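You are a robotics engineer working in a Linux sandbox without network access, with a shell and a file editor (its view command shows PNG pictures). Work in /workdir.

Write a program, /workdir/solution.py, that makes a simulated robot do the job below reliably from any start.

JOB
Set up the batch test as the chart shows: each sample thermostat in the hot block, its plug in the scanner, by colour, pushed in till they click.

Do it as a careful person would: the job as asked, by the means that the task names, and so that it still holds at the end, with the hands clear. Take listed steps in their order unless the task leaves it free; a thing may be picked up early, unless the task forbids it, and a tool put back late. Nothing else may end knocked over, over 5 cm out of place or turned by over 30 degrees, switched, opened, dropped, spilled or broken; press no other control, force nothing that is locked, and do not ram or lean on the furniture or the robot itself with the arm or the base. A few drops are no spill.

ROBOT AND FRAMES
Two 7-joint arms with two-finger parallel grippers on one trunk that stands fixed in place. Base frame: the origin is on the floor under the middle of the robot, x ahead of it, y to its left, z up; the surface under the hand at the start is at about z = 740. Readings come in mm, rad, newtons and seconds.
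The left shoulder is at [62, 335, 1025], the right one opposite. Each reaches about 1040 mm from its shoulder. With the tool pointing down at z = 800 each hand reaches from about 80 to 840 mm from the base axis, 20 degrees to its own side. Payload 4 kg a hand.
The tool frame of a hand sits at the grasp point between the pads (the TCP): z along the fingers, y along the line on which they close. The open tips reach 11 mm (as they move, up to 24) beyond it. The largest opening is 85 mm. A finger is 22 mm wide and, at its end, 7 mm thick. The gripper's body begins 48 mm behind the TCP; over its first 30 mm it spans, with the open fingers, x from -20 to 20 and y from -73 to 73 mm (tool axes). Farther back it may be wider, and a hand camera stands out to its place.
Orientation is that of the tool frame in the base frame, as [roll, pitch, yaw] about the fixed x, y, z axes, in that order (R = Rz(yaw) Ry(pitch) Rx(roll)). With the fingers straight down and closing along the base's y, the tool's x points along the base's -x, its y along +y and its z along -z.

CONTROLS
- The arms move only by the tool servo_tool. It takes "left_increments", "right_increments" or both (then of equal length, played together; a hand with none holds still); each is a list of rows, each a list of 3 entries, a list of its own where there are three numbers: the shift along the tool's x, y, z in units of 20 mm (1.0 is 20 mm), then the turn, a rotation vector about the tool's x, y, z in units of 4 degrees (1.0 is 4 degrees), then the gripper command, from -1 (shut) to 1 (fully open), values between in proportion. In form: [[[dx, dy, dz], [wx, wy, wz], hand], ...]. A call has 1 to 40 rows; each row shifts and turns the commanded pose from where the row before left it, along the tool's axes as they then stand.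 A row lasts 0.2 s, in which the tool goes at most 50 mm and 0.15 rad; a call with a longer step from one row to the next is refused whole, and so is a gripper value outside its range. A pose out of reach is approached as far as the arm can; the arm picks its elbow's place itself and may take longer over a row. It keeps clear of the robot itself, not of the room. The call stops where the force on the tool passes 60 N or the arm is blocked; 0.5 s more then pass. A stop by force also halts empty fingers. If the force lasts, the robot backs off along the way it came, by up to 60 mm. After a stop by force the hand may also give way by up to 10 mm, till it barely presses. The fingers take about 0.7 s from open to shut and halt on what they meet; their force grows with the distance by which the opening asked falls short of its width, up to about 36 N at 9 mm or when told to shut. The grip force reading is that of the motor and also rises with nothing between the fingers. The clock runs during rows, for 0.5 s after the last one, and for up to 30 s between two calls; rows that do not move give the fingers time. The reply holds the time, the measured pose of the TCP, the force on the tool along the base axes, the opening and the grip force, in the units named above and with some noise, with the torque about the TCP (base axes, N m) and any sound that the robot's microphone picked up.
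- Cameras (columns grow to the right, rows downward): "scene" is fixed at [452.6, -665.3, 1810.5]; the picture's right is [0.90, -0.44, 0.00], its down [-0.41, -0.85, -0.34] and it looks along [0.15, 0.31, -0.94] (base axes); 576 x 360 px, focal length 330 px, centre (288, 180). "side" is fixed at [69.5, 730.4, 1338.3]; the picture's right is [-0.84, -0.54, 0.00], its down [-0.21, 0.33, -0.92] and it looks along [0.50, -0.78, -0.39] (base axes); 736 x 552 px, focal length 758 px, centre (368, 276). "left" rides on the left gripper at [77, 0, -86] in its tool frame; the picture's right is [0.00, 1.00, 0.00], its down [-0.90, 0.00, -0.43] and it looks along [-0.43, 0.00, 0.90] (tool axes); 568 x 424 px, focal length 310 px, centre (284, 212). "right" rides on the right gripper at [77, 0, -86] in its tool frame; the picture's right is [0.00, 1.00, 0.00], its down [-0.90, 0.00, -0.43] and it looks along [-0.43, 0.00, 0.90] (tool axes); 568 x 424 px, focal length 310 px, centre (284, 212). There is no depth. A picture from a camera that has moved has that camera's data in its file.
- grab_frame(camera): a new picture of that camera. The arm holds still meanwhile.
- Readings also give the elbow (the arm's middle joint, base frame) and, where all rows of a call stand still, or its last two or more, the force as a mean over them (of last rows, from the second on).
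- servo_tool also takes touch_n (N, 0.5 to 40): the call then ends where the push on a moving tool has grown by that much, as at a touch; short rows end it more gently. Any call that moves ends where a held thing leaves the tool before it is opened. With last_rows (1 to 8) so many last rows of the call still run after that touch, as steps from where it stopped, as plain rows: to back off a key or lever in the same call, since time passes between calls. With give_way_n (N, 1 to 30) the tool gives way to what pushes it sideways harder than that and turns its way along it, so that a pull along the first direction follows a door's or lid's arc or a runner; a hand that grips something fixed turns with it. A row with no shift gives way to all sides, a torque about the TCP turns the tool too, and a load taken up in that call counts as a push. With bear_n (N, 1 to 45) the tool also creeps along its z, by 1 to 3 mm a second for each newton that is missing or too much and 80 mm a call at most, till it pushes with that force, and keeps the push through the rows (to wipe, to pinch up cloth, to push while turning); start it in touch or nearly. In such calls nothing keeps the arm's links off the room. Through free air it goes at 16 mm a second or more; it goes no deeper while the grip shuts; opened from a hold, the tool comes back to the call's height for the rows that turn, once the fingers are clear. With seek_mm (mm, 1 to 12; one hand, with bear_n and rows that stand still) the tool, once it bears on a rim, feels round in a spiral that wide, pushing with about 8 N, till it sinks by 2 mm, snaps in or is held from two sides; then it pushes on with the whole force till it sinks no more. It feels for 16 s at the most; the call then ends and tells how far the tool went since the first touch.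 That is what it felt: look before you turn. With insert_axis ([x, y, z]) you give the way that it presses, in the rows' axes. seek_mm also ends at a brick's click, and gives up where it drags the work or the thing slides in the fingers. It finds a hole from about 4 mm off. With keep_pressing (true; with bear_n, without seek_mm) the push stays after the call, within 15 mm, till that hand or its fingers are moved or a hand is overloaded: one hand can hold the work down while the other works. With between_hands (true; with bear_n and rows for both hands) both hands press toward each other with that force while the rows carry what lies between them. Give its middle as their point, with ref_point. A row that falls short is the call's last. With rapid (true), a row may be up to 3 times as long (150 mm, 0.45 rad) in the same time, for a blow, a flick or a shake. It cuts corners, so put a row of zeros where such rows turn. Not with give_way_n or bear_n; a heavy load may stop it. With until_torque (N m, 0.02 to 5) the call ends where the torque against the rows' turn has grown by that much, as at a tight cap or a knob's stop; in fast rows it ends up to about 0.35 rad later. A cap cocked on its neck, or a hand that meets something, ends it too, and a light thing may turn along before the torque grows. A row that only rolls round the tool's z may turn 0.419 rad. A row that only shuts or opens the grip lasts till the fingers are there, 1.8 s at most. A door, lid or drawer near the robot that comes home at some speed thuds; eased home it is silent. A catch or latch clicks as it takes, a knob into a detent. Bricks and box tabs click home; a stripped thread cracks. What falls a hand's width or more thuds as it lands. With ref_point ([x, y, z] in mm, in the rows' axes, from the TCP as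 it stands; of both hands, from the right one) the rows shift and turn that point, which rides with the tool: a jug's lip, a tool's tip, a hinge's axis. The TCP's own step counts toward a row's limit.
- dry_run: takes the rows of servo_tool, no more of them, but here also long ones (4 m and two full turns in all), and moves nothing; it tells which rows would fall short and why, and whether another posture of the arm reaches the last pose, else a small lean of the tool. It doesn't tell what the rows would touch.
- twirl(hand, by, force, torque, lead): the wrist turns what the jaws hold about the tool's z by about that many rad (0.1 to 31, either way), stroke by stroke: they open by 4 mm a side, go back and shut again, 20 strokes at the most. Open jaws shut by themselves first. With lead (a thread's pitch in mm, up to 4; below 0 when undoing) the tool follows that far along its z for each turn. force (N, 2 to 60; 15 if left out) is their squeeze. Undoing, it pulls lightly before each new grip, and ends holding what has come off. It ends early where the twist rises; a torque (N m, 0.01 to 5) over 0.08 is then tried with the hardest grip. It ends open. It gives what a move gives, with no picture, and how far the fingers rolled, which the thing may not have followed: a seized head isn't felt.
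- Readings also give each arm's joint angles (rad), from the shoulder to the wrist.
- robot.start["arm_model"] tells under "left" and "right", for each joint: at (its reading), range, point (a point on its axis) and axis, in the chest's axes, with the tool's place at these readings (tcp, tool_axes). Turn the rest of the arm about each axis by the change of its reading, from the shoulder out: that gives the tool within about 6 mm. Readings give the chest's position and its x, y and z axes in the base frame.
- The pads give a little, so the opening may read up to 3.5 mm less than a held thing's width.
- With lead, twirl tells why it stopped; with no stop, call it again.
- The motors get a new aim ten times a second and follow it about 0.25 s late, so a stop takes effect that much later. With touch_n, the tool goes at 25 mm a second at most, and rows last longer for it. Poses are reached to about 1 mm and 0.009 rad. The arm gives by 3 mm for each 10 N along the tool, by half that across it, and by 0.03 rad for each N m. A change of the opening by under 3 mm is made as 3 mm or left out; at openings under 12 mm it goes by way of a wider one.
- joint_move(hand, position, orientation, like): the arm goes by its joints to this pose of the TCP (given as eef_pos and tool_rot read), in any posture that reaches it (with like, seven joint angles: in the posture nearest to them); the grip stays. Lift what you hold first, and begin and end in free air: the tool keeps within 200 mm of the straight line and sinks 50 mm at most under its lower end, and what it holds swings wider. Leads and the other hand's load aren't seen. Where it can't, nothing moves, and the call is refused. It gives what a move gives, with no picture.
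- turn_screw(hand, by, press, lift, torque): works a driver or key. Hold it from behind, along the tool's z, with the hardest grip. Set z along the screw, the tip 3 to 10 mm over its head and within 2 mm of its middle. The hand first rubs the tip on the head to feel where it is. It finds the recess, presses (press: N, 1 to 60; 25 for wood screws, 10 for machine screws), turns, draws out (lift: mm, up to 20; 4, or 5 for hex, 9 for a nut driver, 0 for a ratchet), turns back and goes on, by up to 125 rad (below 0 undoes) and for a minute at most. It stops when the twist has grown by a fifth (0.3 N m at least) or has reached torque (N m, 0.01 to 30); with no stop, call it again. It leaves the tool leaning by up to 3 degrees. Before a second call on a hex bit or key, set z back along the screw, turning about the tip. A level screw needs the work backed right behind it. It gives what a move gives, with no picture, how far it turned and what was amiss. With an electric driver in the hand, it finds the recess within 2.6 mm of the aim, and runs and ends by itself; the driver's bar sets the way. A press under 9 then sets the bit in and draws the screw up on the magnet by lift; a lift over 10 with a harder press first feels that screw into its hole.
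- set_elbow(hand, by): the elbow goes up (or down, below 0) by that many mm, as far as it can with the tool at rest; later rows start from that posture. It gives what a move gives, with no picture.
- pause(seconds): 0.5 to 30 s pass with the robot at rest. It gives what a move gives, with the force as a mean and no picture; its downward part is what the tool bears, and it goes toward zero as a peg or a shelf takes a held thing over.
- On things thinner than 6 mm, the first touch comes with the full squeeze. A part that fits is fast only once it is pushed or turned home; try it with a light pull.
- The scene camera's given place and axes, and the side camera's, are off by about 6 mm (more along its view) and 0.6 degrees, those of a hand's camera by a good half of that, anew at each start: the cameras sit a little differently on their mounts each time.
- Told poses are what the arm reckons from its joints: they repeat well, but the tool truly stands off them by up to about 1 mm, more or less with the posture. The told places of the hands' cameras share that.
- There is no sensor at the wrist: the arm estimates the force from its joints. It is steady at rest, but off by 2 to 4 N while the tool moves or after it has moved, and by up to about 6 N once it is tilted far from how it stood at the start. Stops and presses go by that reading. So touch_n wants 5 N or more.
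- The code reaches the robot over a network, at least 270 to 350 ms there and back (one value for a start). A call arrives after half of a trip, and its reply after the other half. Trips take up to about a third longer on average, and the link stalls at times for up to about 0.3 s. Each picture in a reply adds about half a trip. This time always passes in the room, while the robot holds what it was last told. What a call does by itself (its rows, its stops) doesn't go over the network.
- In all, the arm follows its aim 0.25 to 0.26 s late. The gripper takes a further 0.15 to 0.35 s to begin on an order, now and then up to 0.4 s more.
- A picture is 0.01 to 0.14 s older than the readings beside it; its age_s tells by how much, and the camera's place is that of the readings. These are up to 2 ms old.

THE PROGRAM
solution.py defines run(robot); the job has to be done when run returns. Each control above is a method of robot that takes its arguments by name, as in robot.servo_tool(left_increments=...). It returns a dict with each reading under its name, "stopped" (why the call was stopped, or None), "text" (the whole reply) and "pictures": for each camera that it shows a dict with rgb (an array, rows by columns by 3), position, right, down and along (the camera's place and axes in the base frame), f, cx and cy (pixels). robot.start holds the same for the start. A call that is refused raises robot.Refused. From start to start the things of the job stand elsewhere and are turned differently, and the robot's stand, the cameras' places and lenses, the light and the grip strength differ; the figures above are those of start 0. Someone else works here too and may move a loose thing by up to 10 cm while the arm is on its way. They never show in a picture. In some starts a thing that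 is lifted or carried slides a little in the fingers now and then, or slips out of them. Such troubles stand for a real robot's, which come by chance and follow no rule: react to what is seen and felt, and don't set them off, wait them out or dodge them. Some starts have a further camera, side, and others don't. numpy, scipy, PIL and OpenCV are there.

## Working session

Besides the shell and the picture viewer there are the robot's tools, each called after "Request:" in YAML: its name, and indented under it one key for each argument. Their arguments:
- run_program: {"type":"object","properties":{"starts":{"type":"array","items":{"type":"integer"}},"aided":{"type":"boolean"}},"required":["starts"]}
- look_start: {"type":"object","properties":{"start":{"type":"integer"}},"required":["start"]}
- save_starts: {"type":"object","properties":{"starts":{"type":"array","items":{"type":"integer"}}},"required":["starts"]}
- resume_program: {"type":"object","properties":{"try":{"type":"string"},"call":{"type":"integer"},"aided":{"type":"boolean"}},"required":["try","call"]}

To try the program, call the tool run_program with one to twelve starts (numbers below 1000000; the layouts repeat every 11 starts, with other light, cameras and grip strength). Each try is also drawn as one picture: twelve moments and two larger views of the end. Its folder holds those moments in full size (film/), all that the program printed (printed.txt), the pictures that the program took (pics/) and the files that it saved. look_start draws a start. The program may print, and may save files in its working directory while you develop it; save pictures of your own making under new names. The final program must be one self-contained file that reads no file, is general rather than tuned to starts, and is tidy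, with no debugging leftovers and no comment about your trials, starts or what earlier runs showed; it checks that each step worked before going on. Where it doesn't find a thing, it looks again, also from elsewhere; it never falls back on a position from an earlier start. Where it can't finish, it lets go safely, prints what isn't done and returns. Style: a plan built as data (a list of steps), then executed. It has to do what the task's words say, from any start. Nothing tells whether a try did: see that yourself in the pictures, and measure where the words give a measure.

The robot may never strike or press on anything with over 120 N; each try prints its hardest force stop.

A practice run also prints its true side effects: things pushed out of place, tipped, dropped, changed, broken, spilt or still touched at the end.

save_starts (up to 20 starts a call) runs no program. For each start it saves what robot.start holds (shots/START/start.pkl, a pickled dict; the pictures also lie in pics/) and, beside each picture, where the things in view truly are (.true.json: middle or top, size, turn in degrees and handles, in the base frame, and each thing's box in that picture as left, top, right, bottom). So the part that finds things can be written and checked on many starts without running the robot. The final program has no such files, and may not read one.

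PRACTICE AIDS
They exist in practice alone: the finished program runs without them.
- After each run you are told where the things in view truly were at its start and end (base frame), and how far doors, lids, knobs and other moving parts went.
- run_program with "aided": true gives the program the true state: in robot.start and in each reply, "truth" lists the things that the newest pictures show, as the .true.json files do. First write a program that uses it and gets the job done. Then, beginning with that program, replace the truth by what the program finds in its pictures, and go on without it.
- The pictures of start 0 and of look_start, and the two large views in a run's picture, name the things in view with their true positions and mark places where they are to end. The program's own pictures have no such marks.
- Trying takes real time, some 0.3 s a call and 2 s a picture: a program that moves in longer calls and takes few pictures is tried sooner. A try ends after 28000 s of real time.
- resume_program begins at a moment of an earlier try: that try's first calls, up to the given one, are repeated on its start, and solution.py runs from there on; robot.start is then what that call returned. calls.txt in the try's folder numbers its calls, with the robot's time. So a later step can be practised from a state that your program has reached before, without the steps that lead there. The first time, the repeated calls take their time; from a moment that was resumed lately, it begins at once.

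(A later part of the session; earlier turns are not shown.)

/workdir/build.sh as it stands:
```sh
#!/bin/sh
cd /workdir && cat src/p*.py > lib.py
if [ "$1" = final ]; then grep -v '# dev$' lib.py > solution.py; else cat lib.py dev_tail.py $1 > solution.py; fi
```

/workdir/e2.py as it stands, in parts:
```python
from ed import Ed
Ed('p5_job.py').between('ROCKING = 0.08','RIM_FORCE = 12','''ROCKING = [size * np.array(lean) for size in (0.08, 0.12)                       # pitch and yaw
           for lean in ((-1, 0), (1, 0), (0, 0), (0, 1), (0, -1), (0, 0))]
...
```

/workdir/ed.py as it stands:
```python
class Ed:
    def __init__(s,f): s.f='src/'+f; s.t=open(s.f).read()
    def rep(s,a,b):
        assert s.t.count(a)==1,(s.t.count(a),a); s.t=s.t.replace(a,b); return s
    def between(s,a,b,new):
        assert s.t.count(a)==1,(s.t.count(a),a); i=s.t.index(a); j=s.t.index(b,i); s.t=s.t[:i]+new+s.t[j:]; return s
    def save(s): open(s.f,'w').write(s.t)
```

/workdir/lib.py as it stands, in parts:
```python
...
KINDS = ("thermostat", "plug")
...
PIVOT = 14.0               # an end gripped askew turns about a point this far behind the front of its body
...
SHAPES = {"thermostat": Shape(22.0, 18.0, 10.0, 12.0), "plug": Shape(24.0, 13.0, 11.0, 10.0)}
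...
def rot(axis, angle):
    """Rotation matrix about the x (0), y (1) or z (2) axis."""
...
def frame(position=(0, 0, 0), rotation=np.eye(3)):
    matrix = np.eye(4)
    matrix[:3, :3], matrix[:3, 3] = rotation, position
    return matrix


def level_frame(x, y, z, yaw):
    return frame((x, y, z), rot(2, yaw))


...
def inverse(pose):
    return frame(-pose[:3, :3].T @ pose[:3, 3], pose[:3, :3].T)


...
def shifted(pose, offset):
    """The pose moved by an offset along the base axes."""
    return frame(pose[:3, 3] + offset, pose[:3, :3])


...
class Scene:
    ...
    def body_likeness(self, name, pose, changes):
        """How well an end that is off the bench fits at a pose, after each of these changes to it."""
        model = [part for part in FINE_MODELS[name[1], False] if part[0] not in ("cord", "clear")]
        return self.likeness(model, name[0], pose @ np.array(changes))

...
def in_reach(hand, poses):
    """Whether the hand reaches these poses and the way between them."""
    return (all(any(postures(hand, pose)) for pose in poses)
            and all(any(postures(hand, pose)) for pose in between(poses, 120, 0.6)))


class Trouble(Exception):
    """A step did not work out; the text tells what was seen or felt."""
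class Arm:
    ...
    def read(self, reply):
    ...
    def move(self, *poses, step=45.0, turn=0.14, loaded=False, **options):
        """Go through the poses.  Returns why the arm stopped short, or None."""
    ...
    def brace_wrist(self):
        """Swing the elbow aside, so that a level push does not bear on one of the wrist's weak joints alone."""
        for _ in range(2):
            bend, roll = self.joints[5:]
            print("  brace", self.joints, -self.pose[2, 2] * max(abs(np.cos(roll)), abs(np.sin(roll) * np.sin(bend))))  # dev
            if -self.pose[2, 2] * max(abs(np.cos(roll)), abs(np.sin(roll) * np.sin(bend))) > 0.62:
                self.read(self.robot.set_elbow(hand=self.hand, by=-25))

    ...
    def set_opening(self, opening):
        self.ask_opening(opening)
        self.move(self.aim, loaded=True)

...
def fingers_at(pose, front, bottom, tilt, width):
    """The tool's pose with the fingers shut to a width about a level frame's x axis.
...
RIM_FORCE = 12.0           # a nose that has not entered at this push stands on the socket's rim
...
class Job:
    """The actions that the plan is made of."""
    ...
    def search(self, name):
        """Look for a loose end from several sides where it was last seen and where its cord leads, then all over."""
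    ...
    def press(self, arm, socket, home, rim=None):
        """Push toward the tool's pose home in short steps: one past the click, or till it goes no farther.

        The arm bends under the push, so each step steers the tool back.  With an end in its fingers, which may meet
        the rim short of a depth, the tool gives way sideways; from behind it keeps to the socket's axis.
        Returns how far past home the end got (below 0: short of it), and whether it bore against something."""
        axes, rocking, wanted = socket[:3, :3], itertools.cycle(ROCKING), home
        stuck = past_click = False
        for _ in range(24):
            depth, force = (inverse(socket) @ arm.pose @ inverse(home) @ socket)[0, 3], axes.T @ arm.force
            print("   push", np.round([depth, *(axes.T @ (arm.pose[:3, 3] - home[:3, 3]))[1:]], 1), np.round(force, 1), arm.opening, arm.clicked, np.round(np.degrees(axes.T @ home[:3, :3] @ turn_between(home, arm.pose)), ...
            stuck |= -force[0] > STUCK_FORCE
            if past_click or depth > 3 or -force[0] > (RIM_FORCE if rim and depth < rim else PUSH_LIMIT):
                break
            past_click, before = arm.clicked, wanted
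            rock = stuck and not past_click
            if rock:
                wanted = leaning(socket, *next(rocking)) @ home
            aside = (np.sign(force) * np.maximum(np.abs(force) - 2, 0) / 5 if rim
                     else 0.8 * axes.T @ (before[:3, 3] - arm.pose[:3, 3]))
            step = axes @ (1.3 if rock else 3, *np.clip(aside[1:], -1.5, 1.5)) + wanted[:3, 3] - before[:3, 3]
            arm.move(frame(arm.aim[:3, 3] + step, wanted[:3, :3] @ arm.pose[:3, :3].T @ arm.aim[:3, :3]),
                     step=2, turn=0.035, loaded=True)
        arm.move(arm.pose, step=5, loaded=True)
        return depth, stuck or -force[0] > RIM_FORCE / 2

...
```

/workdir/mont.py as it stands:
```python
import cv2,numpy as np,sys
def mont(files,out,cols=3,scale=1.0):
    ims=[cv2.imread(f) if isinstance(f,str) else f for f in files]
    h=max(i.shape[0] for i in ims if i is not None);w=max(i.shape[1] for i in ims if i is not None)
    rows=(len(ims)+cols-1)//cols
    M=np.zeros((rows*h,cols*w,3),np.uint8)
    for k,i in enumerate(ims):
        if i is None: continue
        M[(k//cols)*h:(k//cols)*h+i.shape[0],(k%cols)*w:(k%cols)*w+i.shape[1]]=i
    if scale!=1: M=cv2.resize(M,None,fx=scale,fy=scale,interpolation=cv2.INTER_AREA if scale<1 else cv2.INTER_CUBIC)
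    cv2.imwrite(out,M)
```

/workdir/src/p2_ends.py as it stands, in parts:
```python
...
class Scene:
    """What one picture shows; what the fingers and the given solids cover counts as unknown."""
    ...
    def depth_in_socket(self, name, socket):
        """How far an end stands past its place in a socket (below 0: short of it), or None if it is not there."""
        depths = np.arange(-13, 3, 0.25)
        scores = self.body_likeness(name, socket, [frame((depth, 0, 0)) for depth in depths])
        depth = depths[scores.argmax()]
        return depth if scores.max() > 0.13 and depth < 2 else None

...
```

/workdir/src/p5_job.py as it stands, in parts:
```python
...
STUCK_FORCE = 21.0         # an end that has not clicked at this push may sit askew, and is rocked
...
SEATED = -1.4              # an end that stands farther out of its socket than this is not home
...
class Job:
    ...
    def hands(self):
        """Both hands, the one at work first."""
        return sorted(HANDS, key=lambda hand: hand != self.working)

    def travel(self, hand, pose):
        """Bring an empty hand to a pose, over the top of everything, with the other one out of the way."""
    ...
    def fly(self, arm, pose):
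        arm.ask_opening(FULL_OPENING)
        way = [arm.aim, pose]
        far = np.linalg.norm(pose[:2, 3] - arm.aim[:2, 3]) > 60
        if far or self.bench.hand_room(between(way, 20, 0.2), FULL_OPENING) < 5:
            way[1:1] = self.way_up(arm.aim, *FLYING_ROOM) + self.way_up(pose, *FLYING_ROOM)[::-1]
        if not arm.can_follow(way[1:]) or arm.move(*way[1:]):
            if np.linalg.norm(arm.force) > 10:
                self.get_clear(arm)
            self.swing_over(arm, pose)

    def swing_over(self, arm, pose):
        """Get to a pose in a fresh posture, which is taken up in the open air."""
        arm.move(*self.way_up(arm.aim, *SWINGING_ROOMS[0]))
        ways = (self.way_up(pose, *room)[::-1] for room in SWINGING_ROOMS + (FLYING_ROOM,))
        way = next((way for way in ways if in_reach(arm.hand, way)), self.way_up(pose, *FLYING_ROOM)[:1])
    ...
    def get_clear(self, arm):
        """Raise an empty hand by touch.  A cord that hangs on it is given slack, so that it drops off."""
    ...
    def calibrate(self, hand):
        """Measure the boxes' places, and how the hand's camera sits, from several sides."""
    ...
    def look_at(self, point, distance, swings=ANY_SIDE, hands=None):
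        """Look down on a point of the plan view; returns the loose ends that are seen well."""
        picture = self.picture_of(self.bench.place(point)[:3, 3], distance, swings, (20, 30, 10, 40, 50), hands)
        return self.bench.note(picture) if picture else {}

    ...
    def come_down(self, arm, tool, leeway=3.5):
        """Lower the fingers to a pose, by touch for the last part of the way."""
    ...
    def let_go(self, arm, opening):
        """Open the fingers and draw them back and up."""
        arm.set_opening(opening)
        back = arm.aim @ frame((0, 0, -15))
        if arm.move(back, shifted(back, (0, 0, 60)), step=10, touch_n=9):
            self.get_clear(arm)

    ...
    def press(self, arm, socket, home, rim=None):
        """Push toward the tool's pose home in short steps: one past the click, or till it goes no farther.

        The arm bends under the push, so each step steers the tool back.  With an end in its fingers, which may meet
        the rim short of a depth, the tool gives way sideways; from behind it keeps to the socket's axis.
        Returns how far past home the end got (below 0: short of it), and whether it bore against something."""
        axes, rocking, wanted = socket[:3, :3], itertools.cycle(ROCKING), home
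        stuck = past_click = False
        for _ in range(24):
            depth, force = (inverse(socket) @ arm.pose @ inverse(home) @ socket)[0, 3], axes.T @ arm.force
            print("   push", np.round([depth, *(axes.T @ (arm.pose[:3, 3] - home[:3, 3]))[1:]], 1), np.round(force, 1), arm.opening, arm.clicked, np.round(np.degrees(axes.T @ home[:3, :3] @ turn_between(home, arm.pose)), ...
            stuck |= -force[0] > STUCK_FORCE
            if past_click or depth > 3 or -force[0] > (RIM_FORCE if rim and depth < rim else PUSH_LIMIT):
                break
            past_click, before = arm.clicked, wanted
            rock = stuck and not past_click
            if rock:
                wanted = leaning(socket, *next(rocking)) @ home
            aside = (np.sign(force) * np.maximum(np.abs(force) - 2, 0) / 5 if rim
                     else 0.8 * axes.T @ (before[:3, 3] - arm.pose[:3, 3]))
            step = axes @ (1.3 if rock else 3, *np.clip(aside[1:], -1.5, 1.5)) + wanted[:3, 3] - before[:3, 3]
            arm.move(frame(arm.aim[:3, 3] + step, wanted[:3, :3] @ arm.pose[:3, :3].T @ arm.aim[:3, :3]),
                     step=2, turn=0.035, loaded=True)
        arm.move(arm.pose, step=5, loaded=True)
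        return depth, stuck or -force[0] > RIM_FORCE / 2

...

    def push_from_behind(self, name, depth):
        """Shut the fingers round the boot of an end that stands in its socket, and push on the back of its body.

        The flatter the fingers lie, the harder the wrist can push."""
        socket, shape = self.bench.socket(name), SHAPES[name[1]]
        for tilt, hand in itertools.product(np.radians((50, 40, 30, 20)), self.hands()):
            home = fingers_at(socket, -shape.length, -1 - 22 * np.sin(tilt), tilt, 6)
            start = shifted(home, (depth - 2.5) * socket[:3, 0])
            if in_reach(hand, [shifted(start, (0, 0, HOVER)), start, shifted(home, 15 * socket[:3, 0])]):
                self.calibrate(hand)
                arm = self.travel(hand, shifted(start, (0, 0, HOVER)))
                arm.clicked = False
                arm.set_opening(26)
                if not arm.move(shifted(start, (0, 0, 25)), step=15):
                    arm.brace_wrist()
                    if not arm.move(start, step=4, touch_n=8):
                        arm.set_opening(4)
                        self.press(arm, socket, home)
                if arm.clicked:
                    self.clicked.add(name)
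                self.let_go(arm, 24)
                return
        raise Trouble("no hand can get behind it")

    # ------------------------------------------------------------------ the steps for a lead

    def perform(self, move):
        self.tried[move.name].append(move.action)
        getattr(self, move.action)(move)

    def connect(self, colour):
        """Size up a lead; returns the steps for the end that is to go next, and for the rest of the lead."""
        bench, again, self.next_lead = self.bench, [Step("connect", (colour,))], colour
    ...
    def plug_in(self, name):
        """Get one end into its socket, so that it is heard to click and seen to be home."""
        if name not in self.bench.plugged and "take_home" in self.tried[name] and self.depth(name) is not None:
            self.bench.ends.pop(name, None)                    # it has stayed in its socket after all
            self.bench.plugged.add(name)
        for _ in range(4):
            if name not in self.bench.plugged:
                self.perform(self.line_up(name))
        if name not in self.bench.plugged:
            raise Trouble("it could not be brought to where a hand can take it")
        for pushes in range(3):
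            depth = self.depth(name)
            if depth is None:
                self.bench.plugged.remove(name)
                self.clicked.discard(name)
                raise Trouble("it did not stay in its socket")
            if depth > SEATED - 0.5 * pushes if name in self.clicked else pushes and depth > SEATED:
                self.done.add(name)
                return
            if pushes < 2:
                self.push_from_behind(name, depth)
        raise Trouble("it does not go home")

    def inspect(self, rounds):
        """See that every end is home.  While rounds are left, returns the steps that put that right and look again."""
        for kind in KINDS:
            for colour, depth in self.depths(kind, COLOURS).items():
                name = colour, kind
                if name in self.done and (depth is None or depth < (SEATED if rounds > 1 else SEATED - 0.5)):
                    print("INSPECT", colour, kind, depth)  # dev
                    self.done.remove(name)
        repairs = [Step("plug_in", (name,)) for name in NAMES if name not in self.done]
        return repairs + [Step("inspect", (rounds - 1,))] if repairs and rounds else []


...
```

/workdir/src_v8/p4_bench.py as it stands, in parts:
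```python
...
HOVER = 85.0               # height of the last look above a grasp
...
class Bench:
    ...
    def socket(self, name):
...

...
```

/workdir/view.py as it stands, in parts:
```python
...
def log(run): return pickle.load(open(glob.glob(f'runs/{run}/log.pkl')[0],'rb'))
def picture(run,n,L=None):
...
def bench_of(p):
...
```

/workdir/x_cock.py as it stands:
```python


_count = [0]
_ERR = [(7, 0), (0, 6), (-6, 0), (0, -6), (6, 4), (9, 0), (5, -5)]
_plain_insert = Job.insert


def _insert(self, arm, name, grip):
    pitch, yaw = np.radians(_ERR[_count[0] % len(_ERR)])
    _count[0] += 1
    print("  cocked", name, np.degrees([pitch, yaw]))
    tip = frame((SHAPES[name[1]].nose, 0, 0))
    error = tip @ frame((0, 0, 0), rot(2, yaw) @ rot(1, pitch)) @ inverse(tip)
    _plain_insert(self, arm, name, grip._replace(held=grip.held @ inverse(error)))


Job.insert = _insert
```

View /workdir/v/a.png

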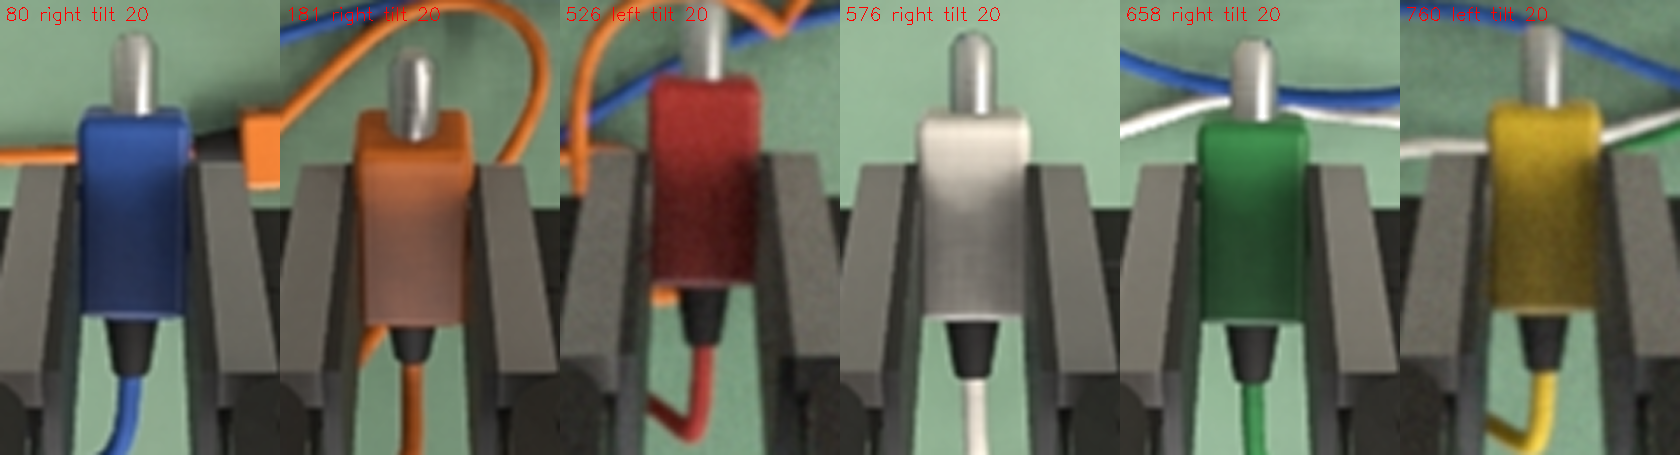

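```bash
cd /workdir && sed -n 1,72p src/p2_ends.py; cat > pitchtest.py <<'E'
import sys,re
from view import *
from multiprocessing import Pool
def one(run):
    L=log(run); res=[]; t=open(f'runs/{run}/dev.txt').read().split('\n'); plan=''
    for i,l in enumerate(t):
        if ' plan ' in l: plan=l
        m=re.match(r'   \.(\d+) picture .*carry',l)
        if not m: continue
        n=int(m.group(1)); name=tuple(re.search(r"\('(\w+)', '(\w+)'\)",plan).groups())
        pic,p=picture(run,n,L); b=bench_of(p); sc=Scene(pic,b.panels['thermostat'])
        st=p['state']; h=p['hand']
        st=[e[4] for e in L[:n] if h+'_eef_pos' in e[4]][-1]
        tool=frame(st[h+'_eef_pos'],Rotation.from_euler('xyz',st[h+'_tool_rot']).as_matrix())
        # nominal: level, facing the socket, at the carry's last pose
        s=b.socket(name); best=None
        rims=0
        for k in t[i+1:]:
            if k.startswith('  rim'): rims+=1
            if 'picture' in k: break
        res.append((run,n,name,rims,tool,s,pic,sc))
    return res
E
grep -n "def carried" -A5 src/p4_bench.py; grep -n "def grips" -A48 src/p4_bench.py
```

```text
# ----------------------------------------------------------------------------- finding the ends of the leads

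End = namedtuple("End", "name pose score on_edge", defaults=(False,))


def block_surface(xs, half_width, half_height, step, faces="tlr"):
    """Points with outward normals on faces of a block: top, left, right, back, front."""
    def spread(low, high):
        count = max(1, round((high - low) / step))
        return low + (np.arange(count) + 0.5) * (high - low) / count

    x, y, z = spread(*xs), spread(-half_width, half_width), spread(-half_height, half_height)
    layout = {"t": (corners(x, y, [half_height]), (0, 0, 1)), "l": (corners(x, [half_width], z), (0, 1, 0)),
              "r": (corners(x, [-half_width], z), (0, -1, 0)), "b": (corners([xs[0]], y, z), (-1, 0, 0)),
              "f": (corners([xs[1]], y, z), (1, 0, 0))}
    return np.vstack([np.hstack([layout[f][0], np.tile(layout[f][1], (len(layout[f][0]), 1))]) for f in faces])


def rod_surface(xs, radius, step):
    """Points with outward normals round a rod on the x axis."""
    x = np.arange(xs[0] + step / 2, xs[1], step)
    return np.array([(at, radius * np.sin(a), radius * np.cos(a), 0, np.sin(a), np.cos(a))
                     for at in x for a in np.radians((-90, -45, 0, 45, 90))])


def surround(xs, half_width, half_height, step):
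    """Points just outside the two long sides of a block; those count that face the camera."""
    x, y = np.arange(xs[0] + step / 2, xs[1], step), half_width + 2.5
    return np.array([(at, side * y, -facing * half_height, 0, facing * side, 0.15)
                     for at in x for side in (1, -1) for facing in (1, -1)])


def end_model(kind, on_edge, step):
    """An end's look as a list of (surface, weight, points with normals); "paint" is its colour."""
    def block(xs, *halves, faces="tlr"):
        return block_surface(xs, *(halves[::-1] if on_edge else halves), step, faces)

    if kind == "plug":
        body = block((-24, 0), 6.5, 5.5, faces="tlrbf")
        body = body[(body[:, 3] == 0) | (np.hypot(body[:, 1], body[:, 2]) > 4)]
        return [("paint", 0.48, body), ("black", 0.17, rod_surface((-31, -24.5), 2.4, step)),
                ("cord", 0.1, rod_surface((-42, -32), 0.8, step)), ("metal", 0.05, rod_surface((2, 9), 1.6, step)),
                ("clear", 0.2, surround((-24, 0), 6.5, 5.5, step))]
    case = block((-8.3, 0), 8.8, 4.8)
    on_plate = (case[:, 5] > 0) & (np.abs(case[:, 1]) < 5.5) & (np.abs(case[:, 0] + 3.2) < 2.5) & (not on_edge)
    case = np.vstack([case[~on_plate], block((0, 12), 8, 3.5, faces="tlrf")])
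    parts = [("paint", 0.34, block((-16.8, -8.3), 9, 5)), ("metal", 0.2, case),
             ("brown", 0.05, block((-22, -20.3), 7.5, 4, faces="tb")),
             ("white", 0.08, rod_surface((-30, -23), 2.0, step)), ("cord", 0.1, rod_surface((-41, -31), 0.8, step)),
             ("clear", 0.15, surround((-20, 10), *((5, 9) if on_edge else (9, 5)), step))]
    return parts if on_edge else parts + [("brass", 0.08, block((-4.8, -1.6), 4.5, 5, faces="t"))]


LIES = (("plug", False), ("thermostat", False), ("thermostat", True))      # a thermostat may stand on its edge
COARSE_MODELS = {lie: end_model(*lie, 3.5) for lie in LIES}
FINE_MODELS = {lie: end_model(*lie, 1.2) for lie in LIES}


def box_corners(panel, kind, grow=0.0):
    box = BOXES[kind]
    return apply(panel, corners((-grow, box.depth + grow), (-box.half_width - grow, box.half_width + grow),
                                (0, BOX_HEIGHT + grow)))


def end_corners(pose, kind):
    """The corners of a block round an end, from its nose to its boot."""
    shape = SHAPES[kind]
    return apply(pose, corners((-BOOT - 1, shape.nose), (-shape.width / 2, shape.width / 2),
                               (-shape.height / 2, shape.height / 2)))


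def end_top(pose, kind):
49:def carried(grip, poses):
50-    """The tool's poses that bring what it holds to these poses."""
51-    return [pose @ inverse(grip.held) @ grip.tool for pose in poses]
52-
53-
54-class Bench:
257:    def grips(self, end):
258-        """Ways to take an end across its body, from behind, so that it can be plugged in."""
259-        shape, covered, options = SHAPES[end.name[1]], bool(self.covering(end)), []
260-        swings = (0, 20, -20, 40, -40) if end.name[1] == "plug" else (0, 20, -20)      # a wide body turns less well
261-        for swing, tilt, gap in itertools.product(swings, range(15, 50, 5), (7, 4)):
262-            held = end.pose @ skewed(np.radians(swing))
263-            opening = 2 * (np.abs(apply(inverse(held) @ end.pose, OUTLINES[end.name[1]])[:, 1]).max() + gap)
264-            for rise in (0.8, 4.0) if tilt <= 25 and not swing else (0.8,):        # the higher grip clears other cords
265-                tool = fingers_at(held, -3, rise - shape.height / 2, np.radians(tilt), shape.width)
266-                cost = abs(tilt - 20) / 5 + (swing != 0) * (3 + abs(swing) / 8) + (7 - gap) / 2 + (rise > 1) * 1.5
267-                if swing == 0 or tilt <= 35:
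268-                    options.append(Grip(cost + 12 * covered, tool, opening, shape.width, held))
269-        return self.ranked(options, self.things_near(self.point(end.pose), end.name, False))
270-
271-    def shifting_grips(self, end):
272-        """Ways to take an end only to move it: across from either side, or from its nose to its back."""
273-        shape, options = SHAPES[end.name[1]], []
274-        for (x, swing), tilt, gap in itertools.product(((0, 0), (-shape.length, np.pi)), (12, 25, 35, 45, 55), (7, 4)):
275-            side = end.pose @ level_frame(x, 0, 0, swing)
276-            tool = fingers_at(side, -3, 0.8 - shape.height / 2, np.radians(tilt), shape.width)
277-            options.append(Grip(tilt / 25 + (7 - gap) / 2, tool, shape.width + 2 * gap, shape.width, end.pose))
278-        length = shape.nose + shape.length
279-        for side, (tilt, front) in itertools.product((1, -1), ((12, 9), (12, 4), (25, 8), (35, 9), (0, 17))):
280-            middle = end.pose @ level_frame(shape.nose - length / 2, 0, 0, side * np.pi / 2)
281-            tool = fingers_at(middle, front, 0.8 - shape.height / 2, np.radians(tilt), length)
282-            options.append(Grip(tilt / 25 + abs(9 - front) / 10, tool, length + 16, length, end.pose))
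283-        return self.ranked(options, self.things_near(self.point(end.pose), end.name, False))
284-
285-    def sliding_grips(self, end, beside=0):
286-        """Ways to set the shut fingers on top of an end, or beside its top; that needs little room."""
287-        tips, options = corners((-11, 11), (-7.5, 7.5), (tip_reach(0),)), []
288-        top = apply(end.pose, (-10, beside, SHAPES[end.name[1]].height / 2 - (1.5 if beside else SLIDING_PRESS)))
289-        leans = (0, 0), (0, 9), (15, 0), (30, 0), (45, 0)
290-        for (tilt, aside), yaw, spin in itertools.product(leans, range(0, 360, 45), (0, 90, -90)):
291-            lean = self.place(0j, 0, np.radians(yaw))
292-            rotation = hand_down(yaw_of(lean), np.radians(tilt)) @ rot(2, np.radians(spin))
293-            lowest = tips[tips @ rotation[2] < (tips @ rotation[2]).min() + 0.5].mean(0)
294-            tool = frame(top + aside * lean[:3, 0] - rotation @ lowest, rotation)
295-            cost = tilt / 8 + aside / 12 + abs(spin) / 200 + abs(self.heading(tool)) / 4
296-            options.append(Grip(cost, tool, 0, 0, end.pose))
297-        return self.ranked(options, self.things_near(self.point(end.pose), end.name, bool(beside)))
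298-
299-    def pinches(self, name, chain, link):
300-        """Ways to pinch a lead's cord at a point of its chain."""
301-        along, options = np.angle(chain[link - 1] - chain[link + 1]), []
302-        for swing, flip, tilt in itertools.product((0, 25, -25, 50, -50), (0, 180), (10, 25, 40)):
303-            held = self.place(chain[link], 0, along + np.radians(swing + flip))
304-            cost = abs(swing) / 20 + tilt / 25 + abs(self.heading(held)) / 2
305-            options.append(Grip(cost, fingers_at(held, 17, -1.5, np.radians(tilt), 0), 24 + abs(swing) / 5, 0, held))
```

```bash
cd /workdir && cat > pitchtest.py <<'E'
import sys,re
from view import *
from multiprocessing import Pool
def cases(run):
    L=log(run); t=open(f'runs/{run}/dev.txt').read().split('\n'); plan=''
    for i,l in enumerate(t):
        if ' plan ' in l: plan=l
        m=re.match(r'   \.(\d+) picture .*carry',l)
        if not m: continue
        n=int(m.group(1)); name=tuple(re.search(r"\('(\w+)', '(\w+)'\)",plan).groups())
        pic,p=picture(run,n,L); b=bench_of(p); h=p['hand']
        def pose(st): return frame(st[h+'_eef_pos'],Rotation.from_euler('xyz',st[h+'_tool_rot']).as_matrix())
        tool=pose([e[4] for e in L[:n] if h+'_eef_pos' in e[4]][-1])
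        pick=pose([e[4] for e in L[:n] if 'pick_up' in e[2]][-1])
        tilt=np.radians(int(re.search(r'tilt (\d+)',plan).group(1))); sh=SHAPES[name[1]]
        yaw=np.arctan2(pick[1,0],pick[0,0]); held=level_frame(0,0,740+sh.height/2,yaw)
        nom=fingers_at(held,-3,.8-sh.height/2,tilt,sh.width); held[:2,3]=pick[:2,3]-nom[:2,3]
        rims=0
        for k in t[i+1:]:
            if k.startswith('  rim'): rims+=1
            if 'picture' in k: break
        yield n,name,rims,np.degrees(tilt),tool@inverse(pick)@held,Scene(pic,b.panels['thermostat'])
P=np.arange(-30,31,5)
def one(run):
    res=[]
    for n,name,rims,tilt,pose,sc in cases(run):
        grid=list(itertools.product(P,(-8,-4,0,4,8),np.arange(-8,8,.5)))
        ch=[frame((a-PIVOT,0,0),rot(2,np.radians(y))@rot(1,np.radians(p)))@frame((PIVOT,0,0)) for p,y,a in grid]
        s=sc.body_likeness(name,pose,ch).reshape(len(P),-1)
        res.append((run,n,name,rims,tilt,s.max(1),grid[s.argmax()]))
    return res
if __name__=='__main__':
    runs=[r[5:] for r in sorted(sum((glob.glob(f'runs/{a}_start*') for a in ('036','039','038','032')),[]))]
    res=sum(Pool(4).map(one,runs),[]); pickle.dump(res,open('pitch.pkl','wb'))
    for kind in KINDS:
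        r=[x for x in res if x[2][1]==kind]; best=np.array([x[6][0] for x in r]); print(kind,len(r),dict(zip(*map(list,np.unique(best,return_counts=True)))))
        for x in sorted(r,key=lambda x:x[5][6]-x[5].max())[:9]: print('  ',*x[:5],'gain %.3f'%(x[5].max()-x[5][6]),'max %.2f'%x[5].max(),np.array(x[6]))
        print(' rims:')
        for x in r:
            if x[3] and x[0][:3]=='036': print('  ',*x[:5],'gain %.3f'%(x[5].max()-x[5][6]),np.array(x[6]))
E
python pitchtest.py | sed 's/np.int64//g'
```

```text
thermostat 180 {(-15): (2), (-10): (28), (-5): (117), (0): (29), (10): (3), (30): (1)}
   032_start71 427 ('green', 'thermostat') 0 20.0 gain 0.096 max 0.55 [-10.   0.   2.]
   032_start71 211 ('red', 'thermostat') 0 20.0 gain 0.075 max 0.60 [-5.   0.   0.5]
   036_start82 624 ('green', 'thermostat') 0 20.0 gain 0.074 max 0.49 [-10.   0.   1.]
   036_start82 119 ('blue', 'thermostat') 1 20.0 gain 0.067 max 0.51 [-10.   0.   1.]
   038_start85 552 ('green', 'thermostat') 0 14.999999999999998 gain 0.066 max 0.45 [-10.   0.   0.]
   039_start82 536 ('green', 'thermostat') 0 20.0 gain 0.059 max 0.51 [-10.   0.   1.]
   032_start76 352 ('green', 'thermostat') 0 20.0 gain 0.058 max 0.44 [-5.  0.  1.]
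   039_start81 692 ('green', 'thermostat') 1 20.0 gain 0.058 max 0.48 [-10.   0.   2.]
   038_start82 381 ('red', 'thermostat') 0 20.0 gain 0.050 max 0.53 [-10.   0.   0.]
 rims:
   036_start82 119 ('blue', 'thermostat') 1 20.0 gain 0.067 [-10.   0.   1.]
   036_start82 322 ('yellow', 'thermostat') 2 20.0 gain 0.011 [-5.   0.   1.5]
   036_start85 558 ('yellow', 'thermostat') 2 25.0 gain 0.009 [-5.  0.  1.]
plug 186 {(-15): (1), (-10): (1), (-5): (11), (0): (31), (5): (92), (10): (33), (15): (9), (25): (3), (30): (5)}
   039_start81 181 ('orange', 'plug') 6 20.0 gain 0.045 max 0.09 [-10.    0.   -0.5]
   038_start79 303 ('red', 'plug') 11 14.999999999999998 gain 0.040 max 0.43 [15.  0.  0.]
   038_start79 754 ('red', 'plug') 11 14.999999999999998 gain 0.034 max 0.47 [15.   0.   0.5]
   036_start87 206 ('white', 'plug') 0 14.999999999999998 gain 0.033 max 0.06 [30.  4.  0.]
   038_start79 672 ('red', 'plug') 11 14.999999999999998 gain 0.032 max 0.49 [15.  0.  1.]
   038_start79 383 ('red', 'plug') 11 14.999999999999998 gain 0.025 max 0.42 [15.   0.   0.5]
   038_start79 604 ('white', 'plug') 0 20.0 gain 0.025 max 0.05 [30.   4.  -0.5]
   036_start80 168 ('white', 'plug') 0 20.0 gain 0.022 max 0.02 [30.  0. -1.]
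   036_start82 412 ('green', 'plug') 0 20.0 gain 0.018 max 0.43 [5.  0.  0.5]
 rims:
```

```bash
cd /workdir && cat > e3.py <<'E'
from ed import Ed
Ed('p2_ends.py').rep('scores.max() > 0.13 and depth < 2 else None','scores.max() > 0.13 and -SHAPES[name[1]].nose < depth < 2 else None').save()
Ed('p5_job.py').rep('''        if name not in self.bench.plugged and "take_home" in self.tried[name] and self.depth(name) is not None:
            self.bench.ends.pop(name, None)                    # it has stayed in its socket after all
            self.bench.plugged.add(name)
''','').rep('''            self.get_clear(arm)
            self.look_at(point, 280)
            raise
''','''            self.get_clear(arm)
            if self.depth(name) is not None:                   # it has stayed in its socket
                self.bench.ends.pop(name, None)
                self.bench.plugged.add(name)
            self.look_at(point, 280)
            raise
''').rep('''            stuck |= -force[0] > STUCK_FORCE
''','''            stuck |= -force[0] > STUCK_FORCE
            astray = (axes.T @ (arm.pose[:3, 3] - wanted[:3, 3]))[1:]
            if rim and np.linalg.norm(astray) > 4.4 and not arm.clicked:
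                arm.move(arm.pose, step=5, loaded=True)
                raise Trouble("it turned away in the fingers")
''').rep('''            aside = (np.sign(force) * np.maximum(np.abs(force) - 2, 0) / 5 if rim
                     else 0.8 * axes.T @ (before[:3, 3] - arm.pose[:3, 3]))
            step = axes @ (1.3 if rock else 3, *np.clip(aside[1:], -1.5, 1.5)) + wanted[:3, 3] - before[:3, 3]
''','''            aside = np.sign(force[1:]) * np.maximum(np.abs(force[1:]) - 2, 0) / 5 if rim else -0.8 * astray
            step = axes @ (1.3 if rock else 3, *np.clip(aside, -1.5, 1.5)) + wanted[:3, 3] - before[:3, 3]
''').between('    def push_from_behind','    # ------------------------------------------------------------------ the steps for a lead','''    def push_from_behind(self, name, depth):
        """Shut the fingers round the boot of an end that stands in its socket, and push on the back of its body.

        The flatter the fingers lie, the harder the wrist can push.  Returns whether they met the end."""
        socket, shape = self.bench.socket(name), SHAPES[name[1]]
        for tilt, hand in itertools.product(np.radians((50, 40, 30, 20)), self.hands()):
            home = fingers_at(socket, -shape.length, -1 - 22 * np.sin(tilt), tilt, 6)
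            start = shifted(home, (depth - 2.5) * socket[:3, 0])
            if in_reach(hand, [shifted(start, (0, 0, HOVER)), start, shifted(home, 15 * socket[:3, 0])]):
                break
        else:
            raise Trouble("no hand can get behind it")
        self.calibrate(hand)
        arm = self.travel(hand, shifted(start, (0, 0, HOVER)))
        arm.clicked = False
        try:
            arm.set_opening(26)
            arm.move(shifted(start, (0, 0, 25)), step=15)
            arm.brace_wrist()
            self.come_down(arm, start, leeway=2)
            arm.set_opening(4)
            _, bore = self.press(arm, socket, home)
        finally:
            self.let_go(arm, 24)
        if arm.clicked:
            self.clicked.add(name)
        return bore or arm.clicked

''').between('        for pushes in range(3):','    def inspect(','''        for pushes in range(3):
            depth, heard = self.depth(name), name in self.clicked
            if depth is not None and (heard or pushes) and depth > SEATED - 0.5 * pushes * heard:
                self.done.add(name)
                return
            if depth is None or (pushes < 2 and not self.push_from_behind(name, depth)):
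                self.bench.plugged.remove(name)
                self.clicked.discard(name)
                raise Trouble("it did not stay in its socket")
        raise Trouble("it does not go home")

''').save()
E
python e3.py; ./build.sh x_cock.py; python -c "import solution"; grep -n "def next_move" -A30 src/p4_bench.py
```

```text
491:    def next_move(self, name, hands, tried):
492-        """The move for an end, given the actions tried on it so far: home if it lies well, else to a better place."""
493-        if name not in self.ends:
494-            return None if self.pose_of(partner(name)) is None else self.move_by_cord(name, hands)
495-        home = self.move_home(name, hands)
496-        patience = max(PATIENCE + 5 * sum(map(tried.count, DETOURS)) - 12 * tried.count("take_home"), 4)
497-        if home is not None and home.grip.cost <= patience:
498-            return home
499-        detours = [self.move_by_body("shift", name, hands), self.move_by_body("slide", name, hands),
500-                   self.move_to_topple(name, hands), self.move_by_cord(name, hands)]
501-        return min(filter(None, detours), default=home,
502-                   key=lambda move: (DETOURS[move.action] + 1.5 * tried.count(move.action)
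503-                                     + move.route.cost + move.grip.cost / 3))
504-
505-    def untimeliness(self, colour):
506-        """How ill it suits to take up a lead while the other loose ones lie where they do."""
507-        names = [name for name in self.ends if name[0] == colour]
508-        if not names:
509-            return 20.0
510-        chain, pins = self.course(names[0]), set().union(*map(self.pinning, names))
511-        sockets = np.array([self.point(self.socket((colour, kind))) for kind in KINDS])
512-        sag = np.subtract.outer(sockets, (20, 45, 70))         # where its cord will hang
513-        overhung = sum(ramp(nearest(middle, sag), 75, 25) for middle in self.middles(colour))
514-        in_front = np.mean((chain.real < 0) & (np.abs(chain.imag + BOX_SPACING / 2) < BOX_SPACING))
515-        remote = nearest(-0.5j * BOX_SPACING, chain) / 300         # the near ones lie in the way of the far ones
516-        return 3 * len(pins) + overhung - 8 * in_front + remote + min(self.routes_home(name)[0].cost for name in names)
517-
518-    def awkwardness(self, name, hands):
519-        """How ill it suits to begin a lead with this end."""
520-        if name not in self.ends:
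521-            return -1.0            # it has to be hauled in while the other end is still free
```

```bash
cd /workdir && cat > x_pivot.py <<'E'


_count = [0]
_ERR = [(-22, 0), (10, 0), (22, 0), (-10, 0), (0, 7), (15, 0), (-15, 0)]
_plain_insert = Job.insert


def _insert(self, arm, name, grip):
    if self.tried[name].count("take_home") > 1:
        return _plain_insert(self, arm, name, grip)
    pitch, yaw = np.radians(_ERR[_count[0] % len(_ERR)])
    _count[0] += 1
    print("  cocked", name, np.degrees([pitch, yaw]))
    tilt = np.arccos(-grip.tool[2, 2])
    pitch = min(pitch, tilt - 0.12)
    pivot = frame((-PIVOT, 0, 0))
    error = pivot @ frame((0, 0, 0), rot(2, yaw) @ rot(1, pitch)) @ inverse(pivot)
    _plain_insert(self, arm, name, grip._replace(held=grip.held @ inverse(error)))


Job.insert = _insert
E
./build.sh x_pivot.py; python -c "import solution"
```

```text
(no output)
```

Request:
run_program:
  starts: [81,77,84]

```text
start 81: the program ran to its end; ended at 1862 s after 1056 calls; force stops 0; side effects: none; picture: runs/040_start81/film.png
truly, at the start (base frame, mm): red test lead middle [732.0, 305.0, 742.0]; red sample thermostat middle [830.0, 346.0, 745.0], turned -58.0 degrees; red test plug middle [852.0, 308.0, 745.0], turned -58.0 degrees; orange test lead middle [645.0, 6.0, 742.0]; orange sample thermostat middle [634.0, 228.0, 745.0], turned 0.0 degrees; orange test plug middle [660.0, -217.0, 745.0], turned -177.0 degrees; yellow test lead middle [624.0, 479.0, 742.0]; yellow sample thermostat middle [739.0, 477.0, 745.0], turned -102.0 degrees; yellow test plug middle [728.0, 435.0, 745.0], turned -102.0 degrees; green test lead middle [595.0, -422.0, 742.0]; green sample thermostat middle [706.0,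 -382.0, 745.0], turned -81.0 degrees; green test plug middle [711.0, -425.0, 745.0], turned -81.0 degrees; blue test lead middle [639.0, 7.0, 742.0]; blue sample thermostat middle [684.0, 229.0, 745.0], turned -12.0 degrees; blue test plug middle [591.0, -213.0, 745.0], turned 168.0 degrees; white test lead middle [663.0, -303.0, 742.0]
truly, at the end (base frame, mm): red test lead middle [665.0, 120.0, 762.0]; red sample thermostat middle [720.0, 260.0, 785.0], turned -89.0 degrees; red test plug middle [717.0, -30.0, 786.0], turned -90.0 degrees; orange test lead middle [645.0, 50.0, 754.0]; orange sample thermostat middle [719.0, 217.0, 785.0], turned -90.0 degrees; orange test plug middle [718.0, -68.0, 785.0], turned -90.0 degrees; yellow test lead middle [651.0, 20.0, 765.0]; yellow sample thermostat middle [719.0, 175.0, 785.0], turned -88.0 degrees; yellow test plug middle [717.0, -106.0, 785.0], turned -92.0 degrees; green test lead middle [648.0, -4.0, 763.0]; green sample thermostat middle [720.0, 134.0, 785.0], turned -90.0 degrees; green test plug middle [717.0, -144.0, 785.0], turned -91.0 degrees; blue test lead middle [634.0, -28.0, 752.0]; blue sample thermostat middle [719.0, 92.0, 785.0], turned -91.0 degrees; blue test plug middle [717.0, -182.0, 785.0], turned -90.0 degrees; white test lead middle [652.0, -78.0, 764.0]
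plug_in blue plug: it turned away in the fingers
plug_in red plug: it did not stay in its socket
plug_in red plug: the fingers shut to 17.3 mm
plug_in red plug: the fingers shut to 16.8 mm on it
plug_in white thermostat: it turned away in the fingers
plug_in green thermostat: it turned away in the fingers
INSPECT blue thermostat -1.5
All twelve ends are plugged in.

start 77: the program ran to its end; ended at 1378 s after 793 calls; force stops 0; side effects: none; picture: runs/040_start77/film.png
truly, at the start (base frame, mm): red test lead middle [530.0, 29.0, 741.0]; red sample thermostat middle [646.0, 3.0, 745.0], turned -113.0 degrees; red test plug middle [627.0, -36.0, 745.0], turned -113.0 degrees; orange test lead middle [686.0, -289.0, 742.0]; orange sample thermostat middle [691.0, -63.0, 745.0], turned -1.0 degrees; orange test plug middle [679.0, -515.0, 745.0], turned 178.0 degrees; yellow test lead middle [705.0, -2.0, 742.0]; yellow sample thermostat middle [819.0, 13.0, 745.0], turned -93.0 degrees; yellow test plug middle [815.0, -30.0, 745.0], turned -93.0 degrees; green test lead middle [597.0, -808.0, 742.0]; green sample thermostat middle [674.0, -718.0, 745.0], turned -51.0 degrees; green test plug middle [700.0, -754.0, 745.0], turned -52.0 degrees; blue test lead middle [584.0, -337.0, 742.0]; blue sample thermostat middle [569.0, -111.0, 745.0], turned 4.0 degrees; blue test plug middle [599.0, -562.0, 745.0], turned -176.0 degrees; white test lead middle [564.0, -648.0, 742.0]
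truly, at the end (base frame, mm): red test lead middle [666.0, -240.0, 768.0]; red sample thermostat middle [720.0, -90.0, 785.0], turned -89.0 degrees; red test plug middle [718.0, -380.0, 785.0], turned -90.0 degrees; orange test lead middle [650.0, -287.0, 754.0]; orange sample thermostat middle [720.0, -132.0, 785.0], turned -90.0 degrees; orange test plug middle [717.0, -418.0, 785.0], turned -90.0 degrees; yellow test lead middle [665.0, -322.0, 771.0]; yellow sample thermostat middle [720.0, -174.0, 785.0], turned -90.0 degrees; yellow test plug middle [718.0, -456.0, 785.0], turned -90.0 degrees; green test lead middle [639.0, -365.0, 760.0]; green sample thermostat middle [720.0, -216.0, 785.0], turned -90.0 degrees; green test plug middle [718.0, -494.0, 785.0], turned -88.0 degrees; blue test lead middle [634.0, -376.0, 754.0]; blue sample thermostat middle [720.0, -258.0, 785.0], turned -91.0 degrees; blue test plug middle [718.0, -532.0, 785.0], turned -90.0 degrees; white test lead middle [643.0, -433.0, 756.0]
plug_in orange plug: it turned away in the fingers
plug_in orange thermostat: it turned away in the fingers
plug_in red thermostat: it turned away in the fingers
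plug_in red plug: it turned away in the fingers
All twelve ends are plugged in.

start 84: the program ran to its end; ended at 1655 s after 987 calls; force stops 0; side effects: none; picture: runs/040_start84/film.png
truly, at the start (base frame, mm): red test lead middle [583.0, 283.0, 749.0]; red sample thermostat middle [672.0, 303.0, 745.0], turned -76.0 degrees; red test plug middle [681.0, 260.0, 745.0], turned -76.0 degrees; orange test lead middle [609.0, -53.0, 742.0]; orange sample thermostat middle [611.0, 173.0, 745.0], turned 0.0 degrees; orange test plug middle [607.0, -278.0, 745.0], turned 179.0 degrees; yellow test lead middle [500.0, 254.0, 737.0]; yellow sample thermostat middle [608.0, 292.0, 745.0], turned -81.0 degrees; yellow test plug middle [612.0, 248.0, 745.0], turned -81.0 degrees; green test lead middle [769.0, -347.0, 742.0]; green sample thermostat middle [883.0, -378.0, 745.0], turned -116.0 degrees; green test plug middle [862.0, -416.0, 745.0], turned -116.0 degrees; blue test lead middle [540.0, -70.0, 742.0]; blue sample thermostat middle [555.0, 156.0, 745.0], turned -4.0 degrees; blue test plug middle [524.0, -295.0, 745.0], turned 176.0 degrees; white test lead middle [663.0, -459.0, 742.0]
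truly, at the end (base frame, mm): red test lead middle [652.0, 67.0, 753.0]; red sample thermostat middle [720.0, 209.0, 785.0], turned -90.0 degrees; red test plug middle [717.0, -80.0, 785.0], turned -90.0 degrees; orange test lead middle [677.0, 13.0, 755.0]; orange sample thermostat middle [720.0, 168.0, 785.0], turned -90.0 degrees; orange test plug middle [718.0, -118.0, 785.0], turned -90.0 degrees; yellow test lead middle [674.0, -21.0, 759.0]; yellow sample thermostat middle [720.0, 126.0, 785.0], turned -90.0 degrees; yellow test plug middle [717.0, -157.0, 785.0], turned -89.0 degrees; green test lead middle [666.0, -59.0, 765.0]; green sample thermostat middle [720.0, 84.0, 785.0], turned -90.0 degrees; green test plug middle [716.0, -194.0, 785.0], turned -90.0 degrees; blue test lead middle [639.0, -109.0, 754.0]; blue sample thermostat middle [720.0, 42.0, 785.0], turned -90.0 degrees; blue test plug middle [717.0, -232.0, 785.0], turned -90.0 degrees; white test lead middle [663.0, -128.0, 764.0]
plug_in orange plug: it turned away in the fingers
plug_in orange thermostat: it turned away in the fingers
plug_in yellow plug: it turned away in the fingers
plug_in green thermostat: it gave way in the fingers
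INSPECT green plug -1.5
All twelve ends are plugged in.
```

```bash
cd /workdir && python pushstat2.py 040 | sed -E 's/( \(1[0-9]N x-[0-9.]+\)){4,}/ (rims...)/g' | cut -c1-200; grep -h "^plug_in" runs/040_start*/dev.txt | cut -d: -f2 | cut -c1-70| sort | uniq -c
```

```text
040_start77
   orap [-22.   0.] (17N x-6.3) d=None d=None
   orap (29N r7 x-0.1 C) d=-0.25
   orat [10.  0.] (rims...) (23N r3 x-6.0) d=None d=None
   orat (15N x0.6 C) d=-0.25
   blut [22.  0.] (17N x-10.7) (19N x-10.0) (22N r3 x2.3 C) d=-1.0
   blup [-10.   0.] (32N r8 x2.0 C) d=0.0
   whit [0. 7.] (15N x-10.9) (13N x-10.9) (17N x-12.4) (28N r12 x3.4) d=-5.25 d=-5.0 b0.62 b0.62 (24N r1 x1.3 C) d=-1.0
   whip [15.  0.] (18N x-8.5) (32N r9 x2.3 C) d=0.25
   redt [-15.   0.] (15N x-9.9) d=None d=None
   redt (17N x1.2 C) d=0.5
   redp [-22.   0.] (14N x-8.4) (20N x-8.0) (rims...) (30N r6 x-5.5) d=None d=None
   redp (30N r7 x0.6 C) d=-0.75
   yelt [10.  0.] (13N x-10.6) (14N x-10.1) (20N x3.1 C) d=-0.5
   yelp [22.  0.] (12N x-8.9) (20N x-8.7) (31N r7 x1.7 C) d=-0.25
   gret [-10.   0.] (14N x-11.4) (16N x-11.4) (15N x-11.8) (24N r2 x2.6 C) d=-0.5
   grep [0. 7.] (27N r5 x0.8 C) d=0.0
040_start81
   blup [-22.   0.] (rims...) (25N r3 x-4.1) d=None d=None
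   blup (22N r2 x-0.4 C) d=-0.75
   blut [10.  0.] (15N x-12.1) (15N x-11.8) (15N x1.1 C) d=-1.0
   orap [22.  0.] (13N x-9.3) (13N x-9.1) (30N r7 x1.6 C) d=-0.5
   orat [-10.   0.] (rims...) (23N r2 x2.4 C) d=-1.0
   redt [0. 7.] (17N x-12.2) (15N x-11.9) (17N x-13.7) (51N r20 x1.4) d=-7.5 d=-7.75 b0.55 b0.55 (20N x0.9 C) d=-1.0
   redp [15.  0.] (9N x3.4) d=None d=None
   redp
   redp d=None d=None
   whip [-15.   0.] (rims...) (32N r9 x4.5) d=-2.75 d=-2.75 b0.53 b0.53 (17N x1.2 C) d=0.75
   whit [-22.   0.] (rims...) d=None d=None
   whit (11N x0.1 C) d=0.0
   grep [10.  0.] (14N x-8.7) (26N r2 x0.1 C) d=-1.0
   gret [22.  0.] (2N x-28.3) d=None d=None
   gret (rims...) (19N x1.2 C) d=-0.25
   yelt [-10.   0.] (rims...) (23N r2 x3.7 C) d=-0.75
   yelp [0. 7.] (28N r5 x-0.1 C) d=-0.75
   redp (9N x-0.5 C) d=-0.25
   blut d=-1.0
040_start84
   orap [-22.   0.] (rims...) (24N r5 x-3.3) d=None d=None
   orap (19N x0.3 C) d=-0.25
   orat [10.  0.] (0N x-20.4) d=None d=None
   orat (22N r3 x2.3 C) d=-0.5
   blut [22.  0.] (rims...) (18N x1.1 C) d=-0.25
   blup [-10.   0.] (23N r2 x0.8 C) d=-1.5 d=-0.25
   yelt [0. 7.] (15N x-11.3) (14N x-11.3) (12N x-13.0) (28N r20 x2.0) d=-5.25 d=-5.5 b0.58 b0.58 (15N x1.3 C) d=-0.25
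   redt [15.  0.] (rims...) (13N x-0.1 C) d=-0.25
   redp [-15.   0.] (rims...) (33N r15 x3.9) d=-2.5 d=-2.5 b0.11 b0.11 (22N r1 x0.5 C) d=-0.5
   yelp [-22.   0.] (rims...) (25N r3 x-5.5) d=None d=None
   yelp (22N r3 x-0.7 C) d=-0.5
   grep [10.  0.] (15N x-9.3) (24N r4 x-0.8 C) d=-0.75
   gret [22.  0.] (15N x-12.2) (6N x-7.3) d=None d=None
   gret (16N x-0.3 C) d=-0.5
   whip [-10.   0.] (24N r2 x0.7 C) d=-0.25
   whit [0. 7.] (15N x-10.8) (15N x-10.7) (19N x-11.9) (22N r6 x3.4) d=-5.25 d=-5.5 b0.62 b0.62 (22N r1 x1.6 C) d=0.25
   grep d=-1.25
      1  it did not stay in its socket
      1  it gave way in the fingers
     10  it turned away in the fingers
      1  the fingers shut to 16.8 mm on it
      1  the fingers shut to 17.3 mm
```

```bash
cd /workdir && python - <<'E'
from ed import Ed
t=open('src/p5_job.py').read()
if 'stuck or -force[0] > RIM_FORCE / 2' in t:
    Ed('p5_job.py').rep('stuck or -force[0] > RIM_FORCE / 2','stuck or -force[0] > RIM_FORCE').save()
E
rm -rf src_v9; cp -r src src_v9; ./build.sh; python -c "import solution"; awk '/def press/,/def put_down/' src/p5_job.py | grep -v '# dev$'; grep -v '# dev$' lib.py | awk 'length>120' 
```

```text
    def press(self, arm, socket, home, rim=None):
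        """Push toward the tool's pose home in short steps: one past the click, or till it goes no farther.

        The arm bends under the push, so each step steers the tool back.  With an end in its fingers, which may meet
        the rim short of a depth, the tool gives way sideways; from behind it keeps to the socket's axis.
        Returns how far past home the end got (below 0: short of it), and whether it bore against something."""
        axes, rocking, wanted = socket[:3, :3], itertools.cycle(ROCKING), home
        stuck = past_click = False
        for _ in range(24):
            depth, force = (inverse(socket) @ arm.pose @ inverse(home) @ socket)[0, 3], axes.T @ arm.force
            stuck |= -force[0] > STUCK_FORCE
            astray = (axes.T @ (arm.pose[:3, 3] - wanted[:3, 3]))[1:]
            if rim and np.linalg.norm(astray) > 4.4 and not arm.clicked:
                arm.move(arm.pose, step=5, loaded=True)
                raise Trouble("it turned away in the fingers")
            if past_click or depth > 3 or -force[0] > (RIM_FORCE if rim and depth < rim else PUSH_LIMIT):
                break
            past_click, before = arm.clicked, wanted
            rock = stuck and not past_click
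            if rock:
                wanted = leaning(socket, *next(rocking)) @ home
            aside = np.sign(force[1:]) * np.maximum(np.abs(force[1:]) - 2, 0) / 5 if rim else -0.8 * astray
            step = axes @ (1.3 if rock else 3, *np.clip(aside, -1.5, 1.5)) + wanted[:3, 3] - before[:3, 3]
            arm.move(frame(arm.aim[:3, 3] + step, wanted[:3, :3] @ arm.pose[:3, :3].T @ arm.aim[:3, :3]),
                     step=2, turn=0.035, loaded=True)
        arm.move(arm.pose, step=5, loaded=True)
        return depth, stuck or -force[0] > RIM_FORCE

    def insert(self, arm, name, grip):
        """Push the held end into its socket.  A nose that meets the rim is drawn back and tried a little aside."""
        socket, nose = self.bench.socket(name), SHAPES[name[1]].nose
        arm.clicked = False
        for aside, higher, *lean in PECKS:
            home, = carried(grip, [socket @ frame((0, aside, higher))])
            home = leaning(socket @ frame((nose, aside, higher)), *lean) @ home
            stopped = arm.move(shifted(home, -(nose + APPROACH_GAP) * socket[:3, 0]), step=10)
            if stopped:
                raise Trouble(f"bringing it before its socket: {stopped}")
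            arm.move(shifted(home, -(nose + 2) * socket[:3, 0]), step=3)
            arm.move(shifted(home, -(nose - 4) * socket[:3, 0]), step=2, loaded=True)
            depth, bore = self.press(arm, socket, home, 2.5 - nose)
            if arm.clicked or (depth > 2.5 - nose and bore):
                return
            if depth > 2.5 - nose:
                raise Trouble("it gave way in the fingers")
        raise Trouble("its nose did not find the socket")

    def put_down(self, arm, grip):
```

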